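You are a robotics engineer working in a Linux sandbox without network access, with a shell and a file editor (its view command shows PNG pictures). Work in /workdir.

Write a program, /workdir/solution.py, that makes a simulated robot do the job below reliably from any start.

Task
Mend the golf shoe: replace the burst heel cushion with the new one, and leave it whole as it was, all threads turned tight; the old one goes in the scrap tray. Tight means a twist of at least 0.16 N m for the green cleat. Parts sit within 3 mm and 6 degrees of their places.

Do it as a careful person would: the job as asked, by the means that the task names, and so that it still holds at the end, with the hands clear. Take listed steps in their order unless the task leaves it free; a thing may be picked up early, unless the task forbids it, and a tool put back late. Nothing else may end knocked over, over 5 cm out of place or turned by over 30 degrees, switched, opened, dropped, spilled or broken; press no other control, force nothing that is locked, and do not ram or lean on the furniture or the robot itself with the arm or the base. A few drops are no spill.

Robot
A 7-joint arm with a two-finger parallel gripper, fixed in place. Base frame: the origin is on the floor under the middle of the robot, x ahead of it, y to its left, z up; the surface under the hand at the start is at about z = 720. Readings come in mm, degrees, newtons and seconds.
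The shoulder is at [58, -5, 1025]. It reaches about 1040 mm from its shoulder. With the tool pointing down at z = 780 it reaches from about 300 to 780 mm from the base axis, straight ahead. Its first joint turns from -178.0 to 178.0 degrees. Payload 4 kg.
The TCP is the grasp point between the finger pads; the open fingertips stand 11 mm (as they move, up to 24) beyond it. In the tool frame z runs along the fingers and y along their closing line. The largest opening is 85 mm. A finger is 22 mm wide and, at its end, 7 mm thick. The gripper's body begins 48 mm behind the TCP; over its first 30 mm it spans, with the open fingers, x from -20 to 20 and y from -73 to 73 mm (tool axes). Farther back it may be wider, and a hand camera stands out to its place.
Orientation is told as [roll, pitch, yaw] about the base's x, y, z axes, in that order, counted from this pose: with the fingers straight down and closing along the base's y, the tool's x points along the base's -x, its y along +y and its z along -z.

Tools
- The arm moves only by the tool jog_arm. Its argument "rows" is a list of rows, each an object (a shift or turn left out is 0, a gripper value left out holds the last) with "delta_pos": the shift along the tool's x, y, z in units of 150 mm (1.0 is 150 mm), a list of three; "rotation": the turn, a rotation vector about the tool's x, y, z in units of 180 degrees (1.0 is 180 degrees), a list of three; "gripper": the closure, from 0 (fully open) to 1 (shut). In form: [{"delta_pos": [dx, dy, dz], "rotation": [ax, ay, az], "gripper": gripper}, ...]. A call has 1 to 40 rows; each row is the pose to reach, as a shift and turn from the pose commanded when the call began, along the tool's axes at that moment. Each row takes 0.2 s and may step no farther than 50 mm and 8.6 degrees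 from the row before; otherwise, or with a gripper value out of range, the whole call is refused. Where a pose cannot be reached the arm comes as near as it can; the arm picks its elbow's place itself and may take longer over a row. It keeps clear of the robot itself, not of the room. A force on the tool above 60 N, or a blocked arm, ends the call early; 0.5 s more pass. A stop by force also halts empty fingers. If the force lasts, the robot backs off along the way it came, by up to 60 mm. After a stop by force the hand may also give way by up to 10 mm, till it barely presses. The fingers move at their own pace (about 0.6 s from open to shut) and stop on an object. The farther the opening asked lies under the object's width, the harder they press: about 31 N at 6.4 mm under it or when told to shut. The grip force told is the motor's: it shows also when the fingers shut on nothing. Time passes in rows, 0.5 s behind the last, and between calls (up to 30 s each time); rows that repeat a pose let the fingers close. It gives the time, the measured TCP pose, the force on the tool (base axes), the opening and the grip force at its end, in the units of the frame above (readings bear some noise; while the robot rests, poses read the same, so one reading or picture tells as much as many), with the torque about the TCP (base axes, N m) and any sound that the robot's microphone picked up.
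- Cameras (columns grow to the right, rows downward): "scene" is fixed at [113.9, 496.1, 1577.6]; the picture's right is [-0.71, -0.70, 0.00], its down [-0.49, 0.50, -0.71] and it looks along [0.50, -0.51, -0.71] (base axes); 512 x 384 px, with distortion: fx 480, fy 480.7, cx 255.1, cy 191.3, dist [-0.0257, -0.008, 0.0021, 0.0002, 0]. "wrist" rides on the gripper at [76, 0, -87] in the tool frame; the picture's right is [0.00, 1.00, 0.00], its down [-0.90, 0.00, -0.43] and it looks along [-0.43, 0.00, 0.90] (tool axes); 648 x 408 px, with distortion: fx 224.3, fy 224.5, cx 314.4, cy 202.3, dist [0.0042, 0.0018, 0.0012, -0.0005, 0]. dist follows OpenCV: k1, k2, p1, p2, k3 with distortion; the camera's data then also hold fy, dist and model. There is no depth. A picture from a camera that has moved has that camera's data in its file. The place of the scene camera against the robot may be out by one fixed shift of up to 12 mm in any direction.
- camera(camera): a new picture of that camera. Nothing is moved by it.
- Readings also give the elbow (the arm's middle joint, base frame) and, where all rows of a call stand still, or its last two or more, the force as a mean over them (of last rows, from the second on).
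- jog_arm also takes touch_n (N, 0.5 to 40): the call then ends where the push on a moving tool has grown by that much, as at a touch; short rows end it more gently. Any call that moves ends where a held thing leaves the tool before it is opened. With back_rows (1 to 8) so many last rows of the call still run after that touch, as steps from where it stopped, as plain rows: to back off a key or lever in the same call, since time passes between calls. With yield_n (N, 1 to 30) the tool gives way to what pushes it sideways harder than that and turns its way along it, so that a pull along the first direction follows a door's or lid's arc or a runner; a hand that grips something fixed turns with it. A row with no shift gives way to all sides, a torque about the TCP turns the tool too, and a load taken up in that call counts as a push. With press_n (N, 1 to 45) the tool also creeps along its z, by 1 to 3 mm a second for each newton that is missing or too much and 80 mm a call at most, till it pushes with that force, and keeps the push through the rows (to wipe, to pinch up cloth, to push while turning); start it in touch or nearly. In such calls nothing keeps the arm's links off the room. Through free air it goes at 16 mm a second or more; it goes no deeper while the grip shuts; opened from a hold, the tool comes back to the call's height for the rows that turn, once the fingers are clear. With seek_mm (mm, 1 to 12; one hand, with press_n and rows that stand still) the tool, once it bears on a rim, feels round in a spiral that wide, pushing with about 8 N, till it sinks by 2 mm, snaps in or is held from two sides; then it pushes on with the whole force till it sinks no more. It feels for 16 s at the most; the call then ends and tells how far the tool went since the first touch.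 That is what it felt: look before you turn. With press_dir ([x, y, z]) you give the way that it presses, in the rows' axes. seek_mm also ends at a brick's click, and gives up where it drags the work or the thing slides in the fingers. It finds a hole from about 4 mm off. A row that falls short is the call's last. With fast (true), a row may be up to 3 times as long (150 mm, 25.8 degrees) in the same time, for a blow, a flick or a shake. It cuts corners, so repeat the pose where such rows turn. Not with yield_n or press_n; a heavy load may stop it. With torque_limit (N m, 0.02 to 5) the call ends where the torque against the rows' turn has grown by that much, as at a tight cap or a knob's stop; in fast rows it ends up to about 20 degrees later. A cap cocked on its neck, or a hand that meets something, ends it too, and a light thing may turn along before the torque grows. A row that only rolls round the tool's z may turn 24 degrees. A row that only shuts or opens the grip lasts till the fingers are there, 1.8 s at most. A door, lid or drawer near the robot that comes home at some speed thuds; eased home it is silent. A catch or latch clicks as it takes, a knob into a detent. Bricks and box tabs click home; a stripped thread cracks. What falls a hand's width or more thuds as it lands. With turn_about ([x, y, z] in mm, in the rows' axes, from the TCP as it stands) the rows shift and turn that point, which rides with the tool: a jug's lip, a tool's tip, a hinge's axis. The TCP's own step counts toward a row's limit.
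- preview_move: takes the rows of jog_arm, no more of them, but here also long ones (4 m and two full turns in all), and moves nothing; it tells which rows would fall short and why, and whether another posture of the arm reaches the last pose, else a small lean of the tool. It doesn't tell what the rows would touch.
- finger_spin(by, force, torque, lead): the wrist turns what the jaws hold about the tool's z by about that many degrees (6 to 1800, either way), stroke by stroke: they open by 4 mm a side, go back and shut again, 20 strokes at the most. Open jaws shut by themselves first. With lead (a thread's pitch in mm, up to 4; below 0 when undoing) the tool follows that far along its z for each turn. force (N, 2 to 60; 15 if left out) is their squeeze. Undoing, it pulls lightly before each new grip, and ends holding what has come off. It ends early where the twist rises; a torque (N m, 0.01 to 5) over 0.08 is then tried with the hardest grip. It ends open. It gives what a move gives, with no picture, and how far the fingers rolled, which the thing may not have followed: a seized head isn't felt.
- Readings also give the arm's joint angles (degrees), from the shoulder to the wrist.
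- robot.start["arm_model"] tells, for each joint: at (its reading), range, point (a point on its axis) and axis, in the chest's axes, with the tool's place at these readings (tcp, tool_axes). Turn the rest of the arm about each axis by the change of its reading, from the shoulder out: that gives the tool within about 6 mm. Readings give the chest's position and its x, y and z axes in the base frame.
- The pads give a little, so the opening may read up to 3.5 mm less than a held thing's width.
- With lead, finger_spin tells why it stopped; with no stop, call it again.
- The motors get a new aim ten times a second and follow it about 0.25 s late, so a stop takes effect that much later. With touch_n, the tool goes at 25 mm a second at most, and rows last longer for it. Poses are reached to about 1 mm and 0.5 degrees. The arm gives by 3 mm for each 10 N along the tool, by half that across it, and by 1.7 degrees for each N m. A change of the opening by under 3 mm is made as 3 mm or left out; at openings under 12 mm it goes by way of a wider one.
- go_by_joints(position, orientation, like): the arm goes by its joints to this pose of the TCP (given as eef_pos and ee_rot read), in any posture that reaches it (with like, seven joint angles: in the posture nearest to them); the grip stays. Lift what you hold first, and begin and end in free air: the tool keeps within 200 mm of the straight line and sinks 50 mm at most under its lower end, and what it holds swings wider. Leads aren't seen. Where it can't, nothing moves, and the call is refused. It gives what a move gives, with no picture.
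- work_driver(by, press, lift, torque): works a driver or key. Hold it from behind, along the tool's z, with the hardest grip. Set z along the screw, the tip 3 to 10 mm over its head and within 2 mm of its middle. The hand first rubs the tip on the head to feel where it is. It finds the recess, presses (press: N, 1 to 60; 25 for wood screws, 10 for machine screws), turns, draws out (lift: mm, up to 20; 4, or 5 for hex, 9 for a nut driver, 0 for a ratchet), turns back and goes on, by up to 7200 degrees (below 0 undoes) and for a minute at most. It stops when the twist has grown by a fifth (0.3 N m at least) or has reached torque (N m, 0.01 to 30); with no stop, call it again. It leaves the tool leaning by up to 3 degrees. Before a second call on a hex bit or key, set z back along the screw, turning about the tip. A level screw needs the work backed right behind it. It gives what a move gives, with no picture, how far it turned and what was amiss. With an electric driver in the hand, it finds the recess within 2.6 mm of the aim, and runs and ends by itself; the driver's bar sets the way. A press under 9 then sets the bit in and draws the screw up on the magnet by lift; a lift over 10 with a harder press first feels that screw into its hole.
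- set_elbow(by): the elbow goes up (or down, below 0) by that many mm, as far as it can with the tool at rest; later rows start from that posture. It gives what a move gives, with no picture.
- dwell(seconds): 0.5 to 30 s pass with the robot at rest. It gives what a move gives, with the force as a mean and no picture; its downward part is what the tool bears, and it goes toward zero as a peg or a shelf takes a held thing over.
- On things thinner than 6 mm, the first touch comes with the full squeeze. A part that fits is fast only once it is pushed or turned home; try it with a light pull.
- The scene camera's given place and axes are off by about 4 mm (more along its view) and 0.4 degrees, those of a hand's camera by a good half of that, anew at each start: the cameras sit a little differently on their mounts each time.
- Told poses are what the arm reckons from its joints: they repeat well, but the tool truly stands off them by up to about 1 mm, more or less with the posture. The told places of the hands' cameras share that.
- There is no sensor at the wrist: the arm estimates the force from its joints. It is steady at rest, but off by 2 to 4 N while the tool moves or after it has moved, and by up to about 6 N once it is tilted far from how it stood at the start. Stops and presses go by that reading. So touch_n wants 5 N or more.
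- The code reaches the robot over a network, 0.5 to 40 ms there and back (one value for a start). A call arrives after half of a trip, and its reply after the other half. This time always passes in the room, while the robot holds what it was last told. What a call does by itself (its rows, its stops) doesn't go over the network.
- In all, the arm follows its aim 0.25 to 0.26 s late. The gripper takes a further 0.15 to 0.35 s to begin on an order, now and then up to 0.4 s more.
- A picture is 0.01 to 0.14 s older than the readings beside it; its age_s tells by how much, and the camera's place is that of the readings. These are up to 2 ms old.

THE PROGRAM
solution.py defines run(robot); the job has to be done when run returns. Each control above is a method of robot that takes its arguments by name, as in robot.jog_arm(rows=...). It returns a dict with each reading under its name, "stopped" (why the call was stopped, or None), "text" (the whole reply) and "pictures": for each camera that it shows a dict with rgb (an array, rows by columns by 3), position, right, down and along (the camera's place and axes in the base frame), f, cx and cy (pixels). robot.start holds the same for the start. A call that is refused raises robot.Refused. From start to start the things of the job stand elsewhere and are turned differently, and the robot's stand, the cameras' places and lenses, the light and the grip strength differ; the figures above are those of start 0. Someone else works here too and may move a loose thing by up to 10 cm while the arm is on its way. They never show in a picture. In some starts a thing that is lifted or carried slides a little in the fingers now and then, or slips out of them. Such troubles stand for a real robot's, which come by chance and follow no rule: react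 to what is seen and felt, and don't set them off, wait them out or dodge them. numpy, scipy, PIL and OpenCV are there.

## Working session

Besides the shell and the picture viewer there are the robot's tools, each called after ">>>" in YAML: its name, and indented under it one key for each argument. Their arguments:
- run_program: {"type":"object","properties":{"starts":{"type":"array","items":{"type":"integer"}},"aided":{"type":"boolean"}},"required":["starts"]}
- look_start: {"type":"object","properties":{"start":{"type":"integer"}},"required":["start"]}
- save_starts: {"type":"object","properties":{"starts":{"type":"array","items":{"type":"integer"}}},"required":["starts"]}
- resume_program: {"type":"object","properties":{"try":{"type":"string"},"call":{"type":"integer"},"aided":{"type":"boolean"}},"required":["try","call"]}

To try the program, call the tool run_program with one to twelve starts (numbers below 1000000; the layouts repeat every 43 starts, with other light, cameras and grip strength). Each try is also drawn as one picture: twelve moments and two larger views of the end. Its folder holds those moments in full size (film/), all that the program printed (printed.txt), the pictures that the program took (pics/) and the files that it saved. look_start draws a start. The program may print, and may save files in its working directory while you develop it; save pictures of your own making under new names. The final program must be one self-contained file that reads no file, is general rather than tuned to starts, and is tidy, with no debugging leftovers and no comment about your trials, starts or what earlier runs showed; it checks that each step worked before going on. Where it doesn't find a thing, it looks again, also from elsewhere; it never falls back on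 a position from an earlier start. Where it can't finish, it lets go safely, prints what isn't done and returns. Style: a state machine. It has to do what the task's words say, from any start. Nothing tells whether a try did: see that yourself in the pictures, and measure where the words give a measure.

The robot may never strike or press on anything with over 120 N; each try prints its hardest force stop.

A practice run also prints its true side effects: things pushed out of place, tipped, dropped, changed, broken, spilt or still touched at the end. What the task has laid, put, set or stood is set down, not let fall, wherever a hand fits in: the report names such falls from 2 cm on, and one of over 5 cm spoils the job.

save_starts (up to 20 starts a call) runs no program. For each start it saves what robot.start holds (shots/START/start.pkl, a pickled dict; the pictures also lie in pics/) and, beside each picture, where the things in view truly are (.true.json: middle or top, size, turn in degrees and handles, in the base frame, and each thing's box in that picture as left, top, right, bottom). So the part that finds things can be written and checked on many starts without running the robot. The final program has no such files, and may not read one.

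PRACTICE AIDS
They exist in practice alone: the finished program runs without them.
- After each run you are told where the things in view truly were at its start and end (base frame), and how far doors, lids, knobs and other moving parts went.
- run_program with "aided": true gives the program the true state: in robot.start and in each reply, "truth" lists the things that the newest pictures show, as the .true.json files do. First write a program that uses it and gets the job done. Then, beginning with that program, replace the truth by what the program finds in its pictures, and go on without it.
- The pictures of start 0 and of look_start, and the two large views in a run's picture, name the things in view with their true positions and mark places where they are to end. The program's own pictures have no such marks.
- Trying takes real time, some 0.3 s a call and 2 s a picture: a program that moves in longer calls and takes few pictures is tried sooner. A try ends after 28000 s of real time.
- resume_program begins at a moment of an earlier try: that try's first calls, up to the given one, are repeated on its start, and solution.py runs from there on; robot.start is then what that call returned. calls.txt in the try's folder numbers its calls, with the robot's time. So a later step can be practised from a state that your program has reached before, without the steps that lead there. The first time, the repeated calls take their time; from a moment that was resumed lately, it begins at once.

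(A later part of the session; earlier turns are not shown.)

```bash
cd /workdir && cat src/a_base.py src/b_vision.py src/c_shapes.py
```

```text
"""Replace the burst heel cushion of a golf shoe.

The job is a state machine (class Job).  Things are located with the wrist camera, by
fitting their outlines to the edges in its pictures.  Units are mm, degrees and newtons.
A pose is a 4 x 4 matrix.  The shoe's frame lies on the heel seat midway between the two
studs, with x toward the toe; a part's frame lies in the middle of its underside.
"""
import contextlib
import itertools
import math
from collections import Counter, namedtuple
from dataclasses import dataclass
from typing import Callable

import cv2
import numpy as np
from scipy.interpolate import PchipInterpolator
from scipy.optimize import least_squares
from scipy.spatial.transform import Rotation


class Trouble(Exception):
    """A step cannot be finished."""


class Blocked(Exception):
    """The arm has met something, or could not reach its pose."""


class Lost(Exception):
    """The thing that was held has left the fingers."""


# ---------------------------------------------------------------- poses

def pose(position=(0, 0, 0), yaw=0.0):
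    """An upright frame at this position, turned by yaw."""
    return twist([*position, 0, 0, yaw])


def twist(step):
    """The pose given by a shift and a rotation vector."""
    frame = np.eye(4)
    frame[:3, :3] = Rotation.from_rotvec(step[3:], degrees=True).as_matrix()
    frame[:3, 3] = step[:3]
    return frame


def untwist(frame):
    return np.r_[frame[:3, 3], Rotation.from_matrix(frame[:3, :3]).as_rotvec(degrees=True)]


def inverse(frame):
    return np.linalg.inv(frame)


def apply(frame, points):
    return np.asarray(points, float) @ frame[:3, :3].T + frame[:3, 3]


def raised(frame, height):
    return pose((0, 0, height)) @ frame


def wrap(angle, period=360.0):
    return (angle + period / 2) % period - period / 2


def heading(frame):
    """The direction of a frame's x axis, seen from above."""
    return math.degrees(math.atan2(frame[1, 0], frame[0, 0]))


def slant(frame):
    """The angle between a frame's z axis and the vertical."""
    return math.degrees(math.acos(min(1.0, abs(frame[2, 2]))))


def level(frame):
    """The upright frame with the same place and heading."""
    return pose(frame[:3, 3], heading(frame))


def apart(first, second):
    """The distance between two frames, seen from above."""
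    return float(np.linalg.norm(first[:2, 3] - second[:2, 3]))


DOWN = np.diag([-1.0, 1.0, -1.0, 1.0])


def hand_pose(position, yaw, lean=0.0):
    """The tool pointing down; a positive lean moves the wrist toward the camera's side."""
    return pose(position, yaw) @ DOWN @ twist([0, 0, 0, 0, -lean, 0])


def hand_yaw(tool):
    return math.degrees(math.atan2(-tool[0, 1], tool[1, 1]))


def fingertip(width):
    """How far the fingertips stand beyond the TCP at this opening."""
    return math.sqrt(57.15 ** 2 - max(width / 2 - 5, 0) ** 2) - 32.3


# ---------------------------------------------------------------- outlines

class Outline:
    """Edge points of a thing with their outward normals.

    `tones` are colour weights under which the inside is the brighter side.  Where a wall
    of height `drops` faces the camera, its foot is the edge that is seen.
    """

    def __init__(self, points, normals, tones, drops):
        self.points, self.normals, self.tones, self.drops = points, normals, tones, drops

    @classmethod
    def of(cls, corners, z, tone, drop=0.0, step=2.0, closed=True):
        """The edges along a counter-clockwise polygon at height z."""
        corners = np.asarray(corners, float)
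        ends = np.roll(corners, -1, axis=0) if closed else corners[1:]
        points, normals = [], []
        for start, end in zip(corners, ends):
            side = end - start
            length = np.linalg.norm(side)
            count = max(1, round(length / step))
            points += [(*(start + side * (i + 0.5) / count), z) for i in range(count)]
            normals += [(side[1] / length, -side[0] / length, 0.0)] * count
        count = len(points)
        return cls(np.array(points), np.array(normals), np.tile(tone, (count, 1)), np.full(count, drop))

    def __add__(self, other):
        return Outline(*(np.concatenate(pair) for pair in zip(self.fields(), other.fields())))

    def fields(self):
        return self.points, self.normals, self.tones, self.drops

    def moved(self, frame):
        return Outline(apply(frame, self.points), self.normals @ frame[:3, :3].T, self.tones, self.drops)

    def where(self, keep):
        return Outline(*(field[keep] for field in self.fields()))


def arc(centre, radius, start=0.0, end=360.0, count=17):
    angles = np.radians(np.linspace(start, end, count))
    return np.c_[np.cos(angles), np.sin(angles)] * radius + centre


def hole(centre, radius):
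    return arc(centre, radius)[:0:-1]


def rounded_box(length, width, radius):
    x, y = length / 2 - radius, width / 2 - radius
    centres = [(x, y), (-x, y), (-x, -y), (x, -y)]
    return np.vstack([arc(centre, radius, 90 * i, 90 * i + 90, 6) for i, centre in enumerate(centres)])


def curve(knots, step=2.0):
    """A smooth line through the knots."""
    knots = np.asarray(knots, float)
    run = np.r_[0, np.cumsum(np.linalg.norm(np.diff(knots, axis=0), axis=1))]
    return PchipInterpolator(run, knots)(np.linspace(0, run[-1], round(run[-1] / step) + 1))


# ---------------------------------------------------------------- pictures

class View:
    """A picture and the pose of its camera; for the wrist camera also the hand's state."""

    def __init__(self, picture, camera, tool=None, width=None):
        self.rgb = cv2.GaussianBlur(picture["rgb"].astype(np.float32), (0, 0), 0.6)
        self.rgb *= 120.0 / max(float(self.rgb[:len(self.rgb) * 2 // 3].mean()), 1.0)
        self.lens = np.array([[picture["f"], 0, picture["cx"]],
                              [0, picture.get("fy", picture["f"]), picture["cy"]], [0, 0, 1.0]])
        self.dist = np.array(picture.get("dist", [0] * 5), float)
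        self.camera, self.tool, self.width = camera, tool, width

    def project(self, local):
        """Pixels of points given in the camera's frame."""
        x, y = np.moveaxis(np.clip(local[..., :2] / np.maximum(local[..., 2:], 1.0), -2, 2), -1, 0)
        k1, k2, p1, p2, k3 = self.dist
        r = x * x + y * y
        gain = 1 + r * (k1 + r * (k2 + r * k3))
        bent = np.stack([x * gain + 2 * p1 * x * y + p2 * (r + 2 * x * x),
                         y * gain + p1 * (r + 2 * y * y) + 2 * p2 * x * y], axis=-1)
        return bent * np.diag(self.lens)[:2] + self.lens[:2, 2]

    def pixels(self, points):
        return self.project(apply(inverse(self.camera), points))

    def on_level(self, pixels, z):
        """Where the rays through these pixels meet the level z."""
        flat = cv2.undistortPoints(np.reshape(pixels, (-1, 1, 2)).astype(float), self.lens, self.dist)[:, 0]
        rays = np.c_[flat, np.ones(len(flat))] @ self.camera[:3, :3].T
        eye = self.camera[:3, 3]
        return eye + rays * ((z - eye[2]) / np.minimum(rays[:, 2:], -0.05))

    def sample(self, pixels):
        pixels = pixels.astype(np.float32)
        return cv2.remap(self.rgb, pixels[..., 0], pixels[..., 1], cv2.INTER_CUBIC, borderMode=cv2.BORDER_REPLICATE)

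    def sees(self, points):
        """Which points are in the picture and not behind the hand."""
        pixels = self.pixels(points)
        seen = np.all((pixels > 4) & (pixels < np.array(self.rgb.shape[1::-1]) - 5), axis=-1)
        if self.tool is None:
            return seen
        eye = apply(inverse(self.tool), self.camera[:3, 3])
        rays = apply(inverse(self.tool), points) - eye
        rays[np.abs(rays) < 1e-6] = 1e-6
        half, tip = self.width / 2, fingertip(self.width)
        front = eye + rays * ((20 - eye[0]) / np.minimum(rays[..., :1], -1e-6))
        y, z = np.abs(front[..., 1]), front[..., 2]
        seen &= z > -50.5
        seen &= (y < 0.7 * half - 1) | (z > tip - 56)
        seen &= (y < 0.8 * half + 4) | (z > tip - 42 - 0.62 * np.maximum(y - 0.8 * half - 18, 0))
        for inner, outer, end in ((half - 1, half + 9, tip + 1), (half + 6, half + 18, tip - 5)):
            for side in (-1, 1):
                box = np.array([[-12, side * inner, tip - 45], [12, side * outer, end]])
                low, high = (box[0] - eye) / rays, (box[1] - eye) / rays
                enter, leave = np.minimum(low, high).max(axis=-1), np.maximum(low, high).min(axis=-1)
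                seen &= (enter > leave) | (enter > 1)
        return seen

    def plan(self, frame, half, cell):
        """The picture laid flat on the frame's plane, and which of its cells are seen."""
        ticks = np.arange(-half, half + 1) * cell
        x, y = np.meshgrid(ticks, ticks)
        points = apply(frame, np.dstack([x, y, np.zeros_like(x)]))
        return self.sample(self.pixels(points)), self.sees(points)

    def blobs(self, test, least=6):
        """The pixels of each patch whose colour passes the test, the largest patch first."""
        _, labels = cv2.connectedComponents(test(*np.moveaxis(self.rgb + 8, -1, 0)).astype(np.uint8))
        areas = np.bincount(labels.ravel())
        return [np.argwhere(labels == label)[:, ::-1] for label in np.argsort(-areas)[:40]
                if label and areas[label] >= least]


Fit = namedtuple("Fit", "pose support seen")


def find_edges(view, outline, frame, reach):
    """Look across the outline, lying at this pose, for the picture's edges.

    Gives the points that are in view, their normals in the picture, the edge's pixels and
    the edge's contrast.
    """
    eye = apply(inverse(frame), view.camera[:3, 3])
    points = outline.points.copy()
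    points[:, 2] -= outline.drops * (np.sum((eye - points) * outline.normals, axis=1) > 0)
    keep = view.sees(apply(frame, points))
    points, normals, tones = points[keep], outline.normals[keep], outline.tones[keep]
    if not len(points):
        return points, np.zeros((0, 2)), np.zeros((0, 2)), np.zeros(0)
    pixels = view.pixels(apply(frame, points))
    along = view.pixels(apply(frame, points + 0.1 * np.cross(normals, [0, 0, 1]))) - pixels
    across = along[:, ::-1] * [1, -1] / (np.linalg.norm(along, axis=1, keepdims=True) + 1e-9)
    outward = view.pixels(apply(frame, points + 0.1 * normals)) - pixels
    across *= np.sign(np.sum(across * outward, axis=1, keepdims=True))
    steps = np.arange(-reach - 1.5, reach + 1.6, 0.5)
    colours = view.sample(pixels[:, None] + steps[:, None] * across[:, None])
    profile = np.einsum("nsc,nc->ns", colours, tones)
    fall = profile[:, :-4] - profile[:, 4:]
    middle = fall[:, 1:-1]
    peaks = (middle >= fall[:, :-2]) & (middle >= fall[:, 2:]) & (middle > 0)
    merit = peaks * np.sqrt(np.maximum(middle, 0)) * np.exp(-0.5 * (steps[3:-3] / reach) ** 2)
    rows, best = np.arange(len(points)), merit.argmax(axis=1) + 1
    before, peak, after = fall[rows, best - 1], fall[rows, best], fall[rows, best + 1]
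    offset = steps[best + 2] + 0.25 * np.clip((after - before) / np.maximum(2 * peak - before - after, 1e-6), -1, 1)
    return points, across, pixels + offset[:, None] * across, peak * (merit.max(axis=1) > 0)


def adjust(outline, views, place, spread, reaches=(4, 3, 2, 2, 1.5)):
    """Fit the parameters of `place`, which gives the outline's pose in each view.

    `spread` says how far each parameter may stand from zero.  Gives the parameters, the
    share of the outline in view that lies on edges, and the share that is in view.
    """
    spread = np.asarray(spread, float)
    values = np.zeros(len(spread))
    for reach in reaches:
        edges = [find_edges(view, outline, frame, reach) for view, frame in zip(views, place(values))]
        contrast = np.concatenate([edge[3] for edge in edges])
        if len(contrast) < 12:
            return values, 0.0, 0.0

        def misses(trial):
            return np.concatenate([np.sum((view.pixels(apply(frame, points)) - pixels) * across, axis=1)
                                   for view, frame, (points, across, pixels, _) in zip(views, place(trial), edges)])

        miss = misses(values)
        slopes = np.array([(misses(values + 0.01 * unit) - miss) / 0.01 for unit in np.eye(len(values))]).T
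        change = np.zeros(len(values))
        for scale in (reach / 2, reach / 3, reach / 4):
            weights = np.clip(contrast / 14, 0, 1) ** 2 / (1 + ((miss + slopes @ change) / scale) ** 2)
            weighted = slopes.T * weights
            change = -np.linalg.solve(weighted @ slopes + np.diag(spread ** -2), weighted @ miss + values / spread ** 2)
        values = values + change
    on_edge = (np.abs(miss + slopes @ change) < 0.8) & (contrast > 5)
    return values, float(on_edge.mean()), len(contrast) / len(outline.points) / len(views)


def refine(outline, views, frame, spread, **options):
    """Fit a thing's pose, starting from `frame`; `spread` is per axis of shift and turn."""
    values, support, seen = adjust(outline, views, lambda step: [frame @ twist(step)] * len(views),
                                   np.maximum(spread, 1e-3), **options)
    return Fit(frame @ twist(values), support, seen)


def search(outline, view, frame, radius, yaws, cell, count=3):
    """The poses around `frame`, in its plane, at which the outline matches the picture best."""
    top = np.median(outline.points[:, 2])
    outline = outline.where(np.abs(outline.points[:, 2] - top) < 1.5)
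    size = int(np.linalg.norm(outline.points[:, :2], axis=1).max() / cell) + 2
    span = int(radius / cell) + 1
    colours, seen = view.plan(frame @ pose((0, 0, top)), span + size, cell)
    tone = cv2.GaussianBlur(colours @ outline.tones[0].astype(np.float32), (0, 0), 0.9)
    slope = -np.dstack([cv2.Sobel(tone, cv2.CV_32F, 1, 0), cv2.Sobel(tone, cv2.CV_32F, 0, 1)]) / 8
    slope *= (seen / (np.linalg.norm(slope, axis=2) + 4))[..., None].astype(np.float32)
    scores = []
    for yaw in yaws:
        turned = outline.moved(pose(yaw=yaw))
        columns, rows = (np.rint(turned.points[:, :2] / cell).astype(int) + size).T
        stencil = np.zeros((2 * size + 1, 2 * size + 1, 2), np.float32)
        np.add.at(stencil, (rows, columns), turned.normals[:, :2])
        scores.append(cv2.matchTemplate(slope, stencil, cv2.TM_CCORR))
    score, turn = np.max(scores, axis=0), np.argmax(scores, axis=0)
    found = []
    for _ in range(count):
        row, column = np.unravel_index(score.argmax(), score.shape)
        if score[row, column] <= 0:
            break
        found.append(frame @ pose(((column - span) * cell, (row - span) * cell, 0), yaws[turn[row, column]]))
        cv2.circle(score, (int(column), int(row)), max(2, size // 3), 0, -1)
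    return found


# ---------------------------------------------------------------- the shoe and its parts

GREEN, BLUE, RED, BROWN = (0, 1, -0.8), (-1, 0, 1), (1, -1, 0), (0.8, 0, -1)
LIGHT, DARK, STEEL = (0.33, 0.33, 0.33), (-0.8, -0.2, 0), (0, -1.2, 1.3)

STUDS = [(-31.0, 0.0), (31.0, 0.0)]
STUD_TIP = 33.5
CLEAT_SEATS = np.array([(-31, 0, 25), (31, 0, 25), (115.05, -20.9, 14.4), (115.05, 17.1, 14.4), (157.1, -1.8, 14.4)])
POCKET_FLOOR = -5.0
BOARD_LEVEL = -131.0

HEEL_EDGE = curve([(44, 29.6), (30, 29.1), (15, 28.6), (0, 28.1), (-12, 27.2), (-21.9, 25.4), (-30.9, 21.8),
                   (-38.9, 15.9), (-44.1, 9), (-46.4, 0), (-44.1, -9), (-38.9, -15.9), (-30.9, -21.8),
                   (-21.9, -25.5), (-12, -27.2), (0, -27.6), (15, -27.2), (30, -26.7), (44, -26.3)])
SEAT_EDGE = curve([(76, 39.1), (60, 37.2), (45, 36.1), (30, 35.3), (15, 34.8), (0, 34.3), (-12, 33.5), (-22.2, 31.7),
                   (-32.3, 27.6), (-41.4, 20.3), (-47.3, 11.1), (-49.6, 0), (-47.3, -11.1), (-41.4, -20.3),
                   (-32.3, -27.6), (-22.2, -31.7), (-12, -33.3), (0, -33.5), (15, -32.9), (30, -32.2), (45, -32.2),
                   (60.3, -33.6), (76.5, -37.3)])
LAYER = np.vstack([HEEL_EDGE, [(45.6, -24.7), (45.6, 28)]])
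SHANK = np.vstack([LAYER[:-1], [(45.6, -10.7), (89, -10.7), (89, 10.7), (45.6, 10.7)], LAYER[-1:]])
TOOTH = [(8.6, -2.9, 0), (12.2, -1.5, 0), (12.2, 1.5, 0), (8.6, 2.9, 0)]
GEAR = np.vstack([apply(pose(yaw=45 * i), TOOTH)[:, :2] for i in range(8)])


def heel_rim(z, tone, drop=0.0):
    return Outline.of(HEEL_EDGE, z, tone, drop, closed=False)


def breast(z, tone, drop=0.0):
    """The front edge of a heel layer, on either side of the plate's tongue."""
    return (Outline.of([(45.6, -25), (45.6, -14)], z, tone, drop, step=1, closed=False)
            + Outline.of([(45.6, 14), (45.6, 27)], z, tone, drop, step=1, closed=False))


def stud_holes(z, tone):
    return Outline.of(hole(STUDS[0], 3.5), z, tone) + Outline.of(hole(STUDS[1], 3.5), z, tone)


def is_green(r, g, b):
    return (g > 1.4 * b) & (g > r)


def is_blue(r, g, b):
    return (b > 1.4 * r) & (b > 1.1 * g)


def is_brown(r, g, b):
    return (r > 1.45 * b) & (g > 1.2 * b) & (r > g)


def is_red(r, g, b):
    return r > 1.4 * g


def is_orange(r, g, b):
    return (r > 1.3 * g) & (g > 1.25 * b)


def is_grey(r, g, b):
    return (r + g + b > 270) & (b < 1.6 * r) & (r < 1.1 * b)


def is_dark(r, g, b):
    return (r + g + b < 310) & (b < 1.5 * r) & (r < 1.25 * b)


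@dataclass
class Kind:
    """What a sort of thing looks like and how it is gripped."""
    outline: Outline
    colour: Callable            # the test that its top passes
    period: float               # it looks the same after this turn
    height: float
    span: tuple                 # it fills a capsule: (from x, to x, radius)
    width: float = 0.0          # the opening read while it is held
    opening: float = 70.0       # the opening to approach it with
    grip_x: float = 0.0
    tips: float = 3.0           # the fingertips' height over its underside
    turns: tuple = (180, 0)     # the hand's yaws against it that can hold it
    play: tuple = (3, 1, 2, 0.7, 4, 3)      # how far it may shift and turn in the fingers
    rest: float = 0.0           # how far over its place it comes to rest when it is put on
    doubt: float = 2.0          # by how much its height may be misjudged in pictures
    proof: float = 0.55         # the share of its outline that has to lie on edges for a match
    held: Outline = None        # its outline in the hand, where that differs
    edgewise: float = 0.0       # its height on edge, if it can stand so

    @property
    def size(self):
        return np.linalg.norm(self.outline.points[:, :2], axis=1).max()


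def cushion_kind(tone, colour):
    return Kind(Outline.of(rounded_box(36, 34, 7.5), 14, tone, drop=11, step=1.5), colour, 180, 16, (0, 0, 22),
                width=32.4, opening=46, tips=7, turns=(0, 90, 180, 270), play=(3, 0.1, 0.7, 0.1, 1, 0.1), doubt=5.5,
                edgewise=34)


CLEAT = Kind(Outline.of(GEAR, 12, GREEN, step=1.5) + Outline.of(hole((0, 0), 3), 12, GREEN), is_green, 45, 12,
             (0, 0, 13), width=22.8, opening=36, tips=2.5, turns=tuple(range(0, 360, 45)),
             play=(3, 0.1, 0.15, 0.1, 1, 10), rest=2.5, doubt=5.5, edgewise=23.5)
HEEL = Kind(heel_rim(25, DARK, 10) + breast(25, DARK, 10), is_dark, 360, 25, (-18, 65, 30), width=57.2, grip_x=10,
            held=heel_rim(25, DARK) + stud_holes(25, LIGHT) + breast(0, BROWN) + breast(14, BLUE))
WEDGE = Kind(Outline.of(LAYER, 14, BROWN, 14), is_orange, 360, 14, (-18, 22, 30), width=57.2, grip_x=10)
TREAD = Kind(Outline.of(LAYER, 8, DARK, 8), is_dark, 360, 8, (-18, 22, 30), width=55, grip_x=10, tips=3.5,
             proof=0.66)
# The plate is held by the rib on its tongue; its x points away from there, so that the camera sees it.
PLATE = Kind(Outline.of(-SHANK, 3, STEEL, 3), is_grey, 360, 3, (-65, 18, 30), width=11.5, opening=24, grip_x=-64,
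             tips=5, turns=(180,), play=(3, 1, 0.3, 0.3, 0.3, 3), rest=2)
NEW_CUSHION = cushion_kind(BLUE, is_blue)
OLD_CUSHION = cushion_kind(BROWN, is_brown)
TRAY = Kind(Outline.of(rounded_box(110, 90, 9), 24, RED, drop=22, step=3), is_red, 180, 24, (-14, 14, 52))
TRAY_FLOOR = 4.0

WAIST = (Outline.of(SEAT_EDGE, 0, LIGHT, closed=False)
         + Outline.of([(80.4, 33), (80.4, 14)], 14.4, DARK, 14.4, closed=False)
         + Outline.of([(80.4, -14), (80.4, -33)], 14.4, DARK, 14.4, closed=False))


# How a thing may lie: on a known level, upright on any level, or also aslant.
LEVEL, UPRIGHT, ASLANT = (4, 4, 0, 0, 0, 6), (4, 4, 8, 0, 0, 6), (4, 4, 8, 8, 8, 6)


def spot(kind, views, around, radius, spread=LEVEL, taken=(), leniency=0.0):
    """The best match for a thing near the pose `around`, or None.

    Matches at the poses in `taken` belong to other things.
    """
    view = views[-1]
    pixel = np.linalg.norm(around[:3, 3] - view.camera[:3, 3]) / view.lens[0, 0]
    cell = max(kind.size / 20, 0.6 * pixel)
    yaws = np.arange(0, kind.period, math.degrees(1.3 * cell / kind.size))
    count = len(taken) + (3 if radius < 100 else 9)
    starts = [around] + search(kind.outline, view, level(around), radius, yaws, cell, count)
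    if kind.period == 180:
        starts += [start @ pose(yaw=90) for start in starts]
    reaches = (max(2 * cell / pixel, spread[2], 4), 4, 3, 2, 2, 1.5)
    fits = [refine(kind.outline, views, start, spread, reaches=reaches) for start in starts]
    others = view.pixels(np.reshape([frame[:3, 3] for frame in taken], (-1, 3)))
    fits = [fit for fit in fits if fit.support > kind.proof - leniency and fit.seen > 0.5
            and slant(fit.pose) < 35 and has_colour(kind, view, fit.pose)
            and np.all(np.linalg.norm(others - view.pixels(fit.pose[:3, 3]), axis=1) * pixel > kind.size)]
    return max(fits, key=lambda fit: fit.support * fit.seen ** 0.5, default=None)


def has_colour(kind, view, frame):
    inside = apply(frame, kind.outline.points * [0.8, 0.8, 1])
    inside = inside[view.sees(inside)]
    return len(inside) > 0 and kind.colour(*(view.sample(view.pixels(inside)[None])[0] + 8).T).mean() > 0.4


def find_cleat_pattern(view, seat_level):
    """The shoe's pose from the pattern of its five cleats, or None."""
    pixels = [blob.mean(axis=0) for blob in view.blobs(is_green)[:20]]
    if len(pixels) < 4:
        return None
    height = seat_level + 28
    spots = view.on_level(pixels, height) @ [1, 1j, 0]
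    model = CLEAT_SEATS @ [1, 1j, 0]
    best, least = None, 6.0
    for (i, j), (first, second) in itertools.product([(0, 4), (1, 4), (0, 2)], itertools.permutations(spots, 2)):
        turn = (second - first) / (model[j] - model[i])
        if not 0.8 < abs(turn) < 1.25:
            continue
        origin = first - turn * model[i]
        miss = np.minimum(np.abs((origin + turn * model)[:, None] - spots).min(axis=1), 15).mean()
        if miss < least:
            best, least = (origin, turn), miss
    if best is None:
        return None
    origin, turn = best
    eye = view.camera[:3, 3]
    place = eye + (np.array([origin.real, origin.imag, height]) - eye) / abs(turn)
    return pose(place - [0, 0, 28], np.angle(turn, deg=True))


def sight_cleats(view, shoe, radius):
    """The pose of each cleat that is seen near its seat, by the seat's number."""
    found = {}
    for number, position in enumerate(CLEAT_SEATS):
        seat = shoe @ pose(position)
        if view.sees(apply(seat, CLEAT.outline.points)).mean() > 0.9:
            fit = spot(CLEAT, [view], seat, radius)
            if fit and fit.support > 0.65:
                found[number] = fit.pose
    return found


def bundle(views, sightings, shoe, spread):
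    """The camera's offset on its mount and the shoe's pose that explain all sightings.

    `spread` holds the offset's likely size.  Also gives the typical miss in pixels.
    """
    tops = CLEAT_SEATS + [0, 0, CLEAT.height]
    seen = [(view, tops[number], view.pixels(apply(frame, [0, 0, CLEAT.height])))
            for view, found in zip(views, sightings) for number, frame in found.items()]

    def misses(values):
        placed = shoe @ pose(values[6:9], values[9])
        return np.concatenate([view.project(apply(inverse(view.camera @ twist(values[:6])) @ placed, top)) - pixel
                               for view, top, pixel in seen] + [0.3 * values / spread])

    values = least_squares(misses, np.zeros(10), loss="soft_l1", f_scale=0.3).x
    return twist(values[:6]), shoe @ pose(values[6:9], values[9]), float(np.median(np.abs(misses(values)[:-10])))
```

```bash
cd /workdir && cat src/d_arm.py src/e_bench.py
```

```text
# ---------------------------------------------------------------- the arm

def camera_pose(picture):
    frame = pose(picture["position"])
    frame[:3, :3] = Rotation.from_matrix(np.c_[picture["right"], picture["down"], picture["along"]]).as_matrix()
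    return frame


def hand_spheres(tool, width):
    """Spheres (x, y, z, radius) that hold the hand, its cameras and the wrist at this pose and opening."""
    half, tip = width / 2, fingertip(width)
    sided = [(6, half + 3.5, tip - 6, 6), (-6, half + 3.5, tip - 6, 6), (0, half + 8, tip - 26, 12),
             (0, half + 14, tip - 48, 17), (0, 38 + 0.3 * half, -60, 22), (55, 25, -165, 30)]
    middle = [(0, 0, -95, 42), (76, 0, -98, 28), (-52, 0, -95, 32)] + [(0, 0, z, 46) for z in range(-135, -320, -40)]
    spheres = np.array(sided + [(x, -y, z, r) for x, y, z, r in sided] + middle)
    return np.c_[apply(tool, spheres[:, :3]), spheres[:, 3]]


class Arm:
    """Moves the robot in base coordinates and keeps its latest readings."""

    def __init__(self, robot):
        self.robot = robot
        self.read(robot.start)
        self.aim = self.tool
        self.mount = inverse(self.tool) @ camera_pose(robot.start["pictures"]["wrist"])
        model = robot.start["arm_model"]
        points = np.array(model["point"])
        self.shoulder = np.array(robot.start["chest position"]) + [*points[0, :2], points[1, 2]]
        self.upper_arm = np.linalg.norm(points[3] - points[1])
        self.forearm = np.linalg.norm(points[5] - points[3])
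        self.hand_length = np.linalg.norm(model["tcp"] - points[5])

    def read(self, reply):
        self.tool = pose(reply["eef_pos"])
        self.tool[:3, :3] = Rotation.from_euler("xyz", reply["ee_rot"], degrees=True).as_matrix() @ DOWN[:3, :3]
        self.width, self.squeeze = reply["width"], reply["gripper_force"]
        self.force = np.array(reply["wrist_force"], float)
        self.joints = reply["joint angles"]
        return reply

    def look(self):
        picture = self.robot.camera(camera="wrist")["pictures"]["wrist"]
        return View(picture, self.tool @ self.mount, self.tool, self.width)

    def middle_yaw(self, position):
        """The hand's yaw at which the last joint stands in the middle of its range."""
        x, y = position[:2] - self.shoulder[:2]
        return math.degrees(math.atan2(y, x)) + 180

    def roll(self, tool):
        """About where the last joint stands at this pose."""
        return wrap(hand_yaw(tool) - self.middle_yaw(tool[:3, 3]))

    def slack(self, tool):
        """How far the wrist could move out from this pose before the elbow is straight or the wrist fully bent."""
        wrist = apply(tool, [0, 0, -self.hand_length]) - self.shoulder
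        span = np.linalg.norm(wrist)
        fold = math.acos(min((self.forearm ** 2 + span ** 2 - self.upper_arm ** 2) / (2 * self.forearm * span), 1))
        slope = math.asin(wrist[2] / span) - fold
        forearm = np.r_[math.cos(slope) * wrist[:2] / np.linalg.norm(wrist[:2]), math.sin(slope)]
        bend = math.acos(np.clip(forearm @ tool[:3, 2], -1, 1))
        return min(self.upper_arm + self.forearm - span, self.hand_length * (math.radians(108) - bend))

    def within_reach(self, tool):
        """This pose or, if it lies too far out, the same with the wrist leaning in just enough."""
        axis = np.cross(tool[:3, 3] - self.shoulder, [0, 0, 1])
        step = twist([0, 0, 0, *(0.8 * axis / np.linalg.norm(axis))])[:3, :3]
        leaning = tool.copy()
        for _ in range(60):
            if self.slack(leaning) > 5:
                break
            leaning[:3, :3] = step @ leaning[:3, :3]
        return leaning

    def turn_to(self, goal):
        """The change of yaw that leads to this pose within the last joint's range."""
        turn = wrap(hand_yaw(goal) - hand_yaw(self.aim))
        swing = self.middle_yaw(goal[:3, 3]) - self.middle_yaw(self.aim[:3, 3])
        return min((turn, turn - 360, turn + 360),
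                   key=lambda option: abs(self.joints[6] + option - swing) - 10 * (option == turn))

    def path(self, goal, pace):
        turn = self.turn_to(goal)
        shift = goal[:3, 3] - self.aim[:3, 3]
        tilt = untwist(inverse(pose(yaw=turn) @ self.aim) @ goal)[3:]
        count = max(1, math.ceil(np.linalg.norm(shift) / pace), math.ceil((abs(turn) + np.linalg.norm(tilt)) / 6.5))
        poses = [self.aim]
        for share in np.arange(1, count + 1) / count:
            frame = pose(yaw=turn * share) @ self.aim @ twist([0, 0, 0, *(tilt * share)])
            frame[:3, 3] = self.aim[:3, 3] + shift * share
            step = untwist(inverse(poses[-1]) @ self.within_reach(frame))
            parts = 1 + int(np.linalg.norm(step[3:]) / 8)
            poses += [poses[-1] @ twist(step * (part + 1) / parts) for part in range(parts)]
        return poses[1:]

    def follow(self, poses, opening=None, **options):
        """Go through these poses.  Gives why the arm stopped short, or None."""
        for first in range(0, len(poses), 20):
            part = poses[first:first + 20]
            steps = [untwist(inverse(self.aim) @ frame) for frame in part]
            rows = [{"delta_pos": (step[:3] / 150).tolist(), "rotation": (step[3:] / 180).tolist()} for step in steps]
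            if opening is not None:
                rows[0]["gripper"] = 1 - opening / 85
            reply = self.read(self.robot.jog_arm(rows=rows, **options))
            if reply["stopped"] or "out of reach" in reply["text"]:
                self.aim = self.tool
                return reply["stopped"] or "out of reach"
            self.aim = part[-1]
        miss = untwist(inverse(self.aim) @ self.tool)
        self.aim = self.tool if np.abs(miss).max() > 3 else self.aim @ twist(miss / 3)
        return None

    def move(self, goal, pace=45.0, opening=None, **options):
        """Go straight to a pose, by `pace` mm a row.  Gives why the arm stopped short, or None."""
        return self.follow(self.path(self.within_reach(goal), pace), opening, **options)

    def grip(self, opening):
        self.read(self.robot.jog_arm(rows=[{"gripper": 1 - opening / 85}]))

    def seek(self):
        """Press lightly along the fingers and feel round for a hole."""
        self.read(self.robot.jog_arm(rows=[{"delta_pos": [0, 0, 0]}] * 2, press_n=10, seek_mm=3))
        self.aim = self.tool

    def slide(self, shift):
        """Shift the tool sideways while it presses lightly down."""
        turn = self.aim[:3, :3].T
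        rows = [{"delta_pos": (turn @ shift * share / 150).tolist()} for share in np.linspace(0, 1, 16)]
        self.read(self.robot.jog_arm(rows=rows, press_n=7, press_dir=(turn @ [0, 0, -1]).tolist()))
        self.aim = self.tool

    def swing(self, goal):
        """Go to a pose in free air by the joints, with the elbow up."""
        like = [self.middle_yaw(goal[:3, 3]) - 180, 30, 0, 70, 0, 80, self.roll(goal)]
        angles = Rotation.from_matrix(goal[:3, :3] @ DOWN[:3, :3]).as_euler("xyz", degrees=True)
        reply = self.read(self.robot.go_by_joints(position=goal[:3, 3].tolist(), orientation=angles.tolist(),
                                                  like=[float(angle) for angle in like]))
        self.aim = self.tool
        return reply["stopped"]

    def spin(self, **options):
        reply = self.read(self.robot.finger_spin(**options))
        self.aim = self.tool
        return reply



# ---------------------------------------------------------------- the bench

WORKTOP = 720.0             # about where the table is; the true heights are measured
TRAVEL = 105.0              # the TCP's height over the heel seat on its way about
CRAMPED = 160.0             # the awkwardness from which a pose of the hand is ruled out
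HOVER = 45.0                # the hand's height over its grip while it measures a thing
LOOKOUTS = [(260, -20), (60, -90), (-200, -30), (60, 0), (400, -40), (60, -230), (60, 110)]


@dataclass(eq=False)
class Thing:
    name: str
    kind: Kind
    home: np.ndarray = None     # its place in the shoe's frame
    parking: float = 0.0        # where along the shoe it is best set aside
    pose: np.ndarray = None     # where it was last seen or set down
    upside_down: bool = False


def squared(kind, in_hand):
    """Of a thing's poses in the hand that look alike, the one whose front faces the camera."""
    if kind is CLEAT:
        return in_hand @ pose(yaw=-heading(DOWN @ in_hand @ pose(yaw=180)))
    return in_hand if in_hand[0, 0] > -0.5 or kind.period > 180 else in_hand @ pose(yaw=180)


def clamped(kind, in_hand):
    """The pose that a thing takes in the hand when the fingers shut on its sides."""
    middle = [0, 0, kind.height / 2]
    frame = twist([0, 0, 0, math.degrees(math.atan(in_hand[1, 2] / in_hand[2, 2])), 0, 0]) @ in_hand
    frame[:3, 3] += apply(in_hand, middle) - apply(frame, middle)
    frame[1, 3] = 0
    return squared(kind, frame)


def cheapest(options):
    """The choice with the least cost among pairs of cost and choice, or None."""
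    return min(options, key=lambda option: option[0], default=(0, None))[1]


def alike(first, second):
    """Whether two poses of the hand are much the same."""
    return bool(np.all(np.abs(untwist(inverse(first) @ second)) < [10, 10, 20, 15, 15, 25]))


def is_square(in_hand):
    """Whether a thing is held upright, with its front toward the camera."""
    return in_hand[0, 0] > 0.9 and slant(in_hand) < 7


class Bench:
    """Where the shoe and the things around it are, and the poses that the hand can take among them."""

    def __init__(self, arm):
        self.arm = arm
        pocket = pose((0, 0, POCKET_FLOOR))
        self.cleats = [Thing("the rear heel cleat", CLEAT, pose(CLEAT_SEATS[0]), -130),
                       Thing("the front heel cleat", CLEAT, pose(CLEAT_SEATS[1]), -80)]
        self.heel = Thing("the heel's three layers", HEEL, pose(), 20)
        self.layers = [Thing("the heel wedge", WEDGE, pose()),
                       Thing("the shank plate", PLATE, pose((0, 0, 14), 180)),
                       Thing("the heel tread", TREAD, pose((0, 0, 17)))]
        self.old = Thing("the burst cushion", OLD_CUSHION, pocket, 160)
        self.new = Thing("the new cushion", NEW_CUSHION, pocket, 160)
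        self.tray = Thing("the scrap tray", TRAY)
        self.things = [*self.cleats, self.heel, *self.layers, self.old, self.new, self.tray]
        self.shoe = None            # the shoe's pose
        self.landmarks = None       # the edges of the shoe that stay in sight all along
        self.board_view = None      # the latest picture from above the shoe
        self.misses = []            # the grips that have come to nothing
        self.bumps = []             # the places on the board where something unseen lies in the way

    def over(self, position):
        """The upright hand at a place in the shoe's frame, with the camera on the toe's side."""
        return hand_pose(apply(self.shoe, position), heading(self.shoe) + 180)

    def board(self, x, y, yaw=0.0):
        return self.shoe @ pose((x, y, BOARD_LEVEL), yaw)

    def on_shoe(self, frame):
        return frame[2, 3] > self.shoe[2, 3] - 40

    def on_board(self, frame):
        return abs(frame[2, 3] - self.board(0, 0)[2, 3]) < 0.1

    def is_near(self, frame):
        """Whether a pose lies on the board or just beside it, short of the leaflet."""
        x, y, _ = apply(inverse(self.shoe), frame[:3, 3])
        return -420 < x < 550 and -330 < y < 170

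    def vantage(self, point, height, yaw):
        """The hand's pose from which the camera has a good view of a point."""
        back = 76 - (height + 87) * 0.25
        tool = hand_pose(np.asarray(point) + [0, 0, height], yaw) @ pose((-back, 0, 0))
        inward = pose(yaw=self.arm.middle_yaw(tool[:3, 3]))[:3, 0]
        return pose(inward * max(25 - self.arm.slack(tool), 0) * 1.2) @ tool

    def watch_shoe(self, view):
        """Bring the shoe's pose up to date from a picture taken above it."""
        fit = refine(self.landmarks, [view], self.shoe, [1, 1, 0, 0, 0, 0.03], reaches=(3, 2, 1.5, 1.5))
        if fit.support < 0.6:
            starts = search(self.landmarks, view, self.shoe, 130, np.arange(-40, 41, 1.5), 1.5)
            fits = [refine(self.landmarks, [view], start, [4, 4, 0, 0, 0, 3]) for start in starts]
            fit = max(fits, key=lambda fit: fit.support * fit.seen, default=fit)
        if fit.support < 0.6 or fit.seen < 0.3:
            return False
        for thing in self.things:
            if thing.pose is not None and self.on_shoe(thing.pose):
                thing.pose = fit.pose @ inverse(self.shoe) @ thing.pose
        self.shoe, self.board_view = fit.pose, view
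        return True

    def doubles(self, thing):
        """The poses of the other things that look like this one."""
        if thing.kind is not CLEAT:
            return []
        return ([self.shoe @ pose(seat) for seat in CLEAT_SEATS[2:]]
                + [cleat.pose for cleat in self.cleats if cleat is not thing])

    def clearance(self, spheres, ignore):
        """The least distance of these spheres (base frame) from the shoe, its stand and the things around."""
        capsules = [(self.board(0, 0), *span, 37 - BOARD_LEVEL) for span in ((-12, 95, 39), (95, 142, 46))]
        capsules += [(self.board(0, y), -5, 135, 36, 14) for y in (-30, 30)]
        capsules += [(thing.pose, *thing.kind.span, thing.kind.height) for thing in self.things
                     if thing.pose is not None and not self.on_shoe(thing.pose) and thing not in ignore]
        least = math.inf
        for frame, start, end, radius, height in capsules:
            x, y, z = apply(inverse(frame), spheres[:, :3]).T
            side = np.hypot(x - np.clip(x, start, end), y) - radius
            gaps = np.where(z > height, np.hypot(np.maximum(side, 0), z - height), side)
            least = min(least, (gaps - spheres[:, 3]).min())
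        return least

    def awkwardness(self, tool, opening, ignore):
        """How much a pose near the board, and the way down to it, suffer from tight room or the arm's limits."""
        way = [self.arm.within_reach(raised(tool, height)) for height in (0, 60, 120)]
        spheres = np.vstack([hand_spheres(frame, opening) for frame in way])
        beyond_board = (apply(inverse(self.shoe), spheres[:, :3])[:, 1] + spheres[:, 3]).max() - 150
        return (12 * max(12 - self.clearance(spheres, ignore), 0) + 2 * max(beyond_board, 0)
                + 10 * max(18 - self.arm.slack(tool), 0) + 3 * max(abs(self.arm.roll(tool)) - 135, 0))

    def grip_pose(self, kind, frame, turn=180.0, lean=0.0):
        """The hand's pose round a thing that lies at `frame`, with the fingertips clear of the ground."""
        corner = 1.5 + 6 * math.cos(math.radians(lean)) + 11 * math.sin(math.radians(abs(lean)))
        pivot = hand_pose([kind.grip_x, 0, max(kind.tips + 6, corner)], turn, lean)
        return (level(frame) if kind.edgewise else frame) @ pivot @ pose((0, 0, 6 - fingertip(kind.width)))

    def plan_grip(self, thing):
        """The hand's pose that takes the thing where it lies, or None if there is no room."""
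        kind, on_shoe = thing.kind, self.on_shoe(thing.pose)
        leans = [0] if on_shoe else [-45] if thing.upside_down else range(-50, 51, 10)
        options = []
        for turn, lean in itertools.product(kind.turns, leans):
            tool = self.grip_pose(kind, thing.pose, turn, lean)
            cost = 0 if on_shoe else self.awkwardness(tool, kind.opening, [thing])
            if cost < CRAMPED:
                cost += abs(lean) + 0.05 * abs(wrap(hand_yaw(tool) - heading(self.shoe) - 180))
                cost += 40 * (not is_square(clamped(kind, inverse(tool) @ thing.pose)))
                cost += 25 * sum(alike(tool, miss) for miss in self.misses)
                options.append((cost - 8 * alike(raised(tool, HOVER), self.arm.aim), tool))
        return cheapest(options)

    def plan_touch(self, thing, ways, steepest):
        """The hand's poses that lead the shut fingertips along the easiest of some ways, or None.

        The ways are given in the thing's frame, for the lowest edge of the fingertips.
        """
        options = []
        for way, turn, lean in itertools.product(ways, range(0, 360, 45), range(-steepest, steepest + 1, 10)):
            tip = hand_pose([0, 0, 0], turn, lean) @ pose((-11 * np.sign(lean), 0, -fingertip(0)))
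            tools = [level(thing.pose) @ pose(point) @ tip for point in way]
            cost = max(self.awkwardness(tool, 0, [thing, *self.layers]) for tool in tools)
            if cost < CRAMPED:
                options.append((cost + abs(lean) + 0.2 * (turn % 90), tools))
        return cheapest(options)

    def plan_push(self, thing, sides):
        """The start and end of a rising stroke that tips a thing off its edge toward one of these sides, or None."""
        half, top = thing.kind.height / 2, thing.kind.edgewise
        landings = {side: np.array([[*apply(thing.pose, [side * (half + top / 2), 0, 0]), top / 2]]) for side in sides}
        return self.plan_touch(thing, [[(-side * (half + 18), 0, 0.3 * top), (side * half, 0, top)]
                                       for side in sides if self.clearance(landings[side], [thing]) > 0], 0)

    def plan_drag(self, thing):
        """The start and end of a stroke that draws a thing by its top to where there is room, or None."""
        kind = thing.kind
        top = np.array([0, 0, max(kind.height, kind.edgewise)])

        def cramp(direction):
            grip = self.grip_pose(kind, level(thing.pose) @ pose(55 * direction))
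            return self.awkwardness(grip, kind.opening, self.things)

        directions = sorted((pose(yaw=yaw)[:3, 0] for yaw in range(0, 360, 30)), key=cramp)
        strokes = (self.plan_touch(thing, [[top - 0.3 * kind.size * direction, top + length * direction]], 50)
                   for length in (50, 25, 10) for direction in directions[:2])
        return next(filter(None, strokes), None)

    def patch_of(self, thing, view):
        """Where a patch of a thing's colour and size is seen on the board, with x across its narrow way; or None."""
        kind, ground = thing.kind, self.board(0, 0)[2, 3]
        middle = ground + kind.edgewise / 2
        doubles = [view.on_level(view.pixels(frame[:3, 3]), middle)[0, :2] for frame in self.doubles(thing)]
        for blob in view.blobs(kind.colour, least=25):
            centre, sides, angle = cv2.minAreaRect(view.on_level(blob, middle)[:, :2].astype(np.float32))
            frame = pose((*centre, ground), angle + 90 * (sides[0] > sides[1]))
            if (0.5 * kind.height < min(sides) and 0.7 * kind.edgewise < max(sides) < 1.8 * kind.edgewise
                    and len(blob) > 0.7 * cv2.contourArea(cv2.convexHull(blob.astype(np.int32)))
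                    and all(math.dist(centre, double) > 22 for double in doubles)
                    and self.is_near(frame) and self.clearance(np.array([[*centre, ground + 15, 0]]), [thing]) > 0):
                return frame
        return None

    def bareness(self, frames, kind):
        """For each pose, the share of the board round a thing lying there that is seen to be free."""
        start, end, radius = kind.span
        margin = radius + 12
        x, y = np.meshgrid(np.arange(start - margin, end + margin + 1, 4), np.arange(-margin, margin + 1, 4))
        patch = np.c_[x.ravel(), y.ravel(), np.zeros(x.size)]
        points = np.array([apply(frame, patch) for frame in frames])
        seen = self.board_view.sees(points)
        colours = np.log(self.board_view.sample(self.board_view.pixels(points)).clip(0) + 10)
        colours -= np.median(colours[seen], axis=0)
        shade = colours.mean(axis=-1)
        plain = (np.abs(colours - shade[..., None]).max(axis=-1) < 0.09) & (np.abs(shade) < 0.55)
        return np.where(seen, plain, 0.8).mean(axis=1)

    def plan_parking(self, thing, in_hand):
        """Where on the board a held thing is best set down, so that it can be taken again squarely."""
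        kind = thing.kind
        start, end, radius = kind.span
        body = np.array([(x, 0, 0) for x in np.linspace(start, end, 5)])
        spots = list(itertools.product(range(-280, 381, 12), (-130, -145, -70, -10)))
        options = []
        for (x, y), bare in zip(spots, self.bareness([self.board(x, y) for x, y in spots], kind)):
            room = self.clearance(np.c_[apply(self.board(x, y), body), np.full(5, radius)], [thing])
            cost = 0.1 * abs(x - thing.parking) + 0.3 * abs(y + 130) + 600 * (1 - bare) + 10 * max(22 - room, 0)
            cost += 150 * any(apart(self.board(x, y), bump) < kind.size + 45 for bump in self.bumps)
            options += [(cost, self.board(x, y, yaw)) for yaw in range(0, 360, kind.period)]
        best, least = None, math.inf
        for cost, place in sorted(options, key=lambda option: option[0]):
            if cost < least:
                tools = place @ inverse(in_hand), self.grip_pose(kind, place)
                cost += max(self.awkwardness(tool, kind.opening, [thing]) for tool in tools)
                cost += 0.05 * abs(self.arm.turn_to(tools[0]))
            if cost < least:
                best, least = place, cost
        return best

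    def plan_scrapping(self, in_hand):
        """The hand's pose that lays the burst cushion in the middle of the tray."""
        options = []
        for turn, lean in itertools.product(range(0, 360, 15), range(0, 46, 5)):
            middle = apply(self.tray.pose, [0, 0, TRAY_FLOOR + 8 + 18 * math.sin(math.radians(lean))])
            tool = hand_pose(middle, heading(self.tray.pose) + turn, -lean) @ pose(-apply(in_hand, [0, 0, 8]))
            cost = lean + 0.03 * abs(wrap(hand_yaw(tool) - hand_yaw(self.arm.aim)))
            options.append((cost + self.awkwardness(tool, OLD_CUSHION.opening, [self.old, self.tray]), tool))
        return cheapest(options)
```

```bash
cd /workdir && cat src/f_worker.py
```

```text
# ---------------------------------------------------------------- moving, feeling and looking

class Worker(Bench):
    """The small skills that the states are made of."""

    def __init__(self, arm):
        super().__init__(arm)
        self.held = None            # the thing between the fingers
        self.in_hand = None         # its pose in the tool's frame
        self.sure_grip = False      # it was taken from lying flat on the board, so that pose can be trusted

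    def holds(self, kind):
        return self.arm.squeeze > 10 and abs(self.arm.width - kind.width) < 5

    def check_hold(self):
        if self.held and not self.holds(self.held.kind):
            raise Lost

    def go(self, goal, pace=45.0, opening=None):
        """Move through free air; slowly, and ready to stop at a touch, where that is close beside the shoe."""
        tight = (self.landmarks is not None and not self.on_shoe(goal)
                 and self.clearance(hand_spheres(goal, self.arm.width), self.things) < 10)
        stopped = self.arm.move(goal, 5, opening, touch_n=20) if tight else self.arm.move(goal, pace, opening)
        self.check_hold()
        if stopped:
            raise Blocked(stopped)

    def rise(self):
        gap = self.shoe[2, 3] + TRAVEL - self.arm.aim[2, 3]
        if gap > 12:
            self.go(raised(self.arm.aim, gap), 35)

    def travel(self, goal, opening=None):
        """Go up, across and down to a pose."""
        self.rise()
        gap = max(self.shoe[2, 3] + TRAVEL - goal[2, 3], 0)
        self.go(raised(goal, gap), opening=opening)
        if gap:
            self.go(goal, 25)

    def feel_way(self, goal, pace=3.0, force=6.0):
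        """Move slowly toward a pose until something resists.  Gives the tool's height over that pose."""
        self.arm.move(goal, pace, touch_n=force)
        self.check_hold()
        return self.arm.tool[2, 3] - goal[2, 3]

    def feel_top(self, thing, margin=5.0):
        """Touch a thing in its place with the shut fingers.  Gives how much too high it stands."""
        touch = self.over(apply(thing.home, [0, 0, thing.kind.height + fingertip(0)]))
        self.go(raised(touch, STUD_TIP), opening=0)
        errors = []
        for _ in range(2):
            self.go(raised(touch, margin + 2), 20)
            errors.append(self.feel_way(raised(touch, -margin), pace=2) - margin)
        self.go(raised(touch, STUD_TIP))
        return min(errors)

    def release(self):
        """Let the held thing go and draw the hand clear of it."""
        thing, self.held = self.held, None
        thing.pose = self.arm.tool @ self.in_hand
        self.arm.grip(thing.kind.opening)
        self.go(raised(self.arm.aim, 45), 20)

    def set_down(self, leeway):
        """Set the held thing down on the board, unless it meets something more than `leeway` too soon."""
        thing = self.held
        place = self.plan_parking(thing, self.in_hand)
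        tool = place @ inverse(self.in_hand)
        self.travel(raised(tool, 35))
        self.feel_way(raised(tool, 8), pace=5)
        if self.feel_way(raised(tool, -14)) - 14 > leeway:
            self.bumps.append(place)
            return False
        self.release()
        thing.pose = place
        return True

    def push_over(self, thing, sides):
        """Tip a thing off its edge with the shut fingers.  Gives whether there was room to try."""
        stroke = self.plan_push(thing, sides)
        if stroke is None:
            return False
        self.travel(raised(stroke[0], thing.kind.edgewise + 10), 0)
        if self.feel_way(stroke[0], pace=5) < 5:
            self.feel_way(stroke[1], pace=5, force=10)
        self.go(raised(self.arm.aim, 30), 15)
        return True

    def visit_shoe(self):
        """Go above the shoe and see how it stands; beside it with the plate, which would hide it."""
        side = -90 if self.held and self.held.kind is PLATE else 0
        near, far = (50, side, TRAVEL), (90, side, TRAVEL + 70)
        for position in (near, near, far, near):
            goal = self.over(position)
            self.travel(goal, None if self.held else 85)
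            view = self.arm.look()
            if self.watch_shoe(view) and position is near and apart(goal, self.over(near)) < 10:
                return view
        raise Trouble("the shoe is not to be seen where it stood")

    def sees_heel_seated(self, view):
        fit = spot(HEEL, [view], self.shoe, 3)
        return fit is not None and np.abs(untwist(inverse(self.shoe) @ fit.pose)).max() < 3

    def best_match(self, thing, view, around, radius, heights):
        """The best match for a thing near a pose, tried on several levels, or None."""
        spread = LEVEL if thing is self.tray else ASLANT
        fits = [spot(thing.kind, [view], raised(around, height), radius, spread, self.doubles(thing))
                for height in heights]
        return max(filter(None, fits), key=lambda fit: fit.support, default=None)

    def survey_shoe(self, thing):
        """Look for a thing anywhere on top of the shoe."""
        view = self.visit_shoe()
        return self.best_match(thing, view, self.shoe @ pose((60, 0, 0)), 110, range(-5, 56, 15))

    def look_down(self, frame, yaw):
        """A picture of the board round a place, taken from over the shoe's height."""
        self.travel(self.vantage([*frame[:2, 3], self.board(0, 0)[2, 3]], TRAVEL - BOARD_LEVEL + 10, yaw))
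        return self.arm.look()

    def board_views(self, thing):
        """Pictures of where a thing last was, then of the whole board, each with the place that it looks at."""
        places = [self.board(x, y) for x, y in LOOKOUTS]
        if thing.pose is not None:
            places.insert(0, pose([*thing.pose[:2, 3], places[0][2, 3]]))
        for turn, place in itertools.product((180, 270), places):
            yield self.look_down(place, heading(self.shoe) + turn), place

    def survey_board(self, thing):
        """Look for a thing that lies face up anywhere on the board; a second picture gives its height."""
        for view, around in self.board_views(thing):
            fit = self.best_match(thing, view, around, 260, (0, 15) if thing in self.layers else (0,))
            if fit and self.is_near(fit.pose) and thing is not self.tray:
                along = self.shoe[:3, 0] * math.copysign(70, apply(inverse(self.shoe), fit.pose[:3, 3])[0] - 60)
                views = [view, self.look_down(pose(along) @ fit.pose, hand_yaw(self.arm.aim))]
                fit = spot(thing.kind, views, fit.pose, 25, ASLANT, self.doubles(thing))
            if fit and self.is_near(fit.pose):
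                return fit
        return None

    def survey_patch(self, thing):
        """Look for a thing by its colour alone, and again from above it.  Gives whether it is found."""
        for view, around in self.board_views(thing):
            frame = self.patch_of(thing, view)
            if frame is not None and apart(frame, around) > 25:
                frame = self.patch_of(thing, self.look_down(frame, hand_yaw(self.arm.aim)))
            if frame is not None:
                thing.pose = frame
                return True
        return False

    def find_tray(self):
        fit = self.survey_board(self.tray) or self.survey_board(self.tray)
        if fit is None:
            raise Trouble(f"{self.tray.name} is not to be found")
        self.tray.pose = fit.pose

    def examine(self, thing):
        """Measure a thing's pose from two places just above it.  Gives whether it is there."""
        kind, hover = thing.kind, self.arm.aim
        sides = [hover @ pose((x, y, -25)) for x in (35, -15) for y in (35, -35)]
        self.go(min(sides, key=lambda side: self.awkwardness(side, kind.opening, [thing])))
        views = [self.arm.look()]
        self.go(hover)
        views.append(self.arm.look())
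        upright = spot(kind, views, level(thing.pose), 25, UPRIGHT, self.doubles(thing))
        aslant = spot(kind, views, thing.pose, 25, ASLANT, self.doubles(thing))
        if aslant and (upright is None or upright.support < min(aslant.support - 0.1, 0.7)):
            thing.pose = aslant.pose
        elif upright:
            home, board = self.shoe @ thing.home, self.board(0, 0)
            if apart(upright.pose, home) < 4 and upright.pose[2, 3] < home[2, 3] + kind.doubt:
                upright.pose[2, 3] = home[2, 3]
            elif abs(upright.pose[2, 3] - board[2, 3]) < kind.doubt:
                upright.pose[2, 3] = board[2, 3]
            thing.pose = refine(kind.outline, views[1:], upright.pose, LEVEL).pose
        return bool(upright or aslant)

    def is_at(self, kind, frame):
        """Whether a new picture shows such a thing at this pose."""
        fit = spot(kind, [self.arm.look()], frame, 4, ASLANT, leniency=0.1)
        return fit is not None and apart(fit.pose, frame) < 4

    def see_hold(self):
        """Measure how the held thing lies between the fingers.  Gives whether it is held squarely."""
        kind, view = self.held.kind, self.arm.look()
        outline = kind.held or kind.outline
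        if kind is CLEAT:
            starts = search(outline, view, self.arm.tool @ self.in_hand, 6, np.arange(0, 45, 4), 0.6, 1)
        else:
            starts = [self.arm.tool @ pose((shift, 0, 0)) @ self.in_hand for shift in (0, -4, 4)]
        fits = [refine(outline, [view], start, kind.play, reaches=(6, 4, 3, 2, 2, 1.5)) for start in starts]
        fit = max(fits, key=lambda fit: fit.support, default=None)
        if fit is None or fit.support < 0.45:
            return False
        self.in_hand = squared(kind, inverse(self.arm.tool) @ fit.pose)
        return is_square(self.in_hand)

    def reach_cleat(self, cleat, lift):
        """Put the open fingers round a cleat on its stud.  Gives the hand's pose, or None."""
        seat = raised(self.shoe @ cleat.home, lift)
        grip = self.grip_pose(CLEAT, seat)
        self.go(raised(grip, 22), opening=CLEAT.opening)
        return grip if self.feel_way(grip, pace=5) < 2 and self.is_at(CLEAT, seat) else None
```

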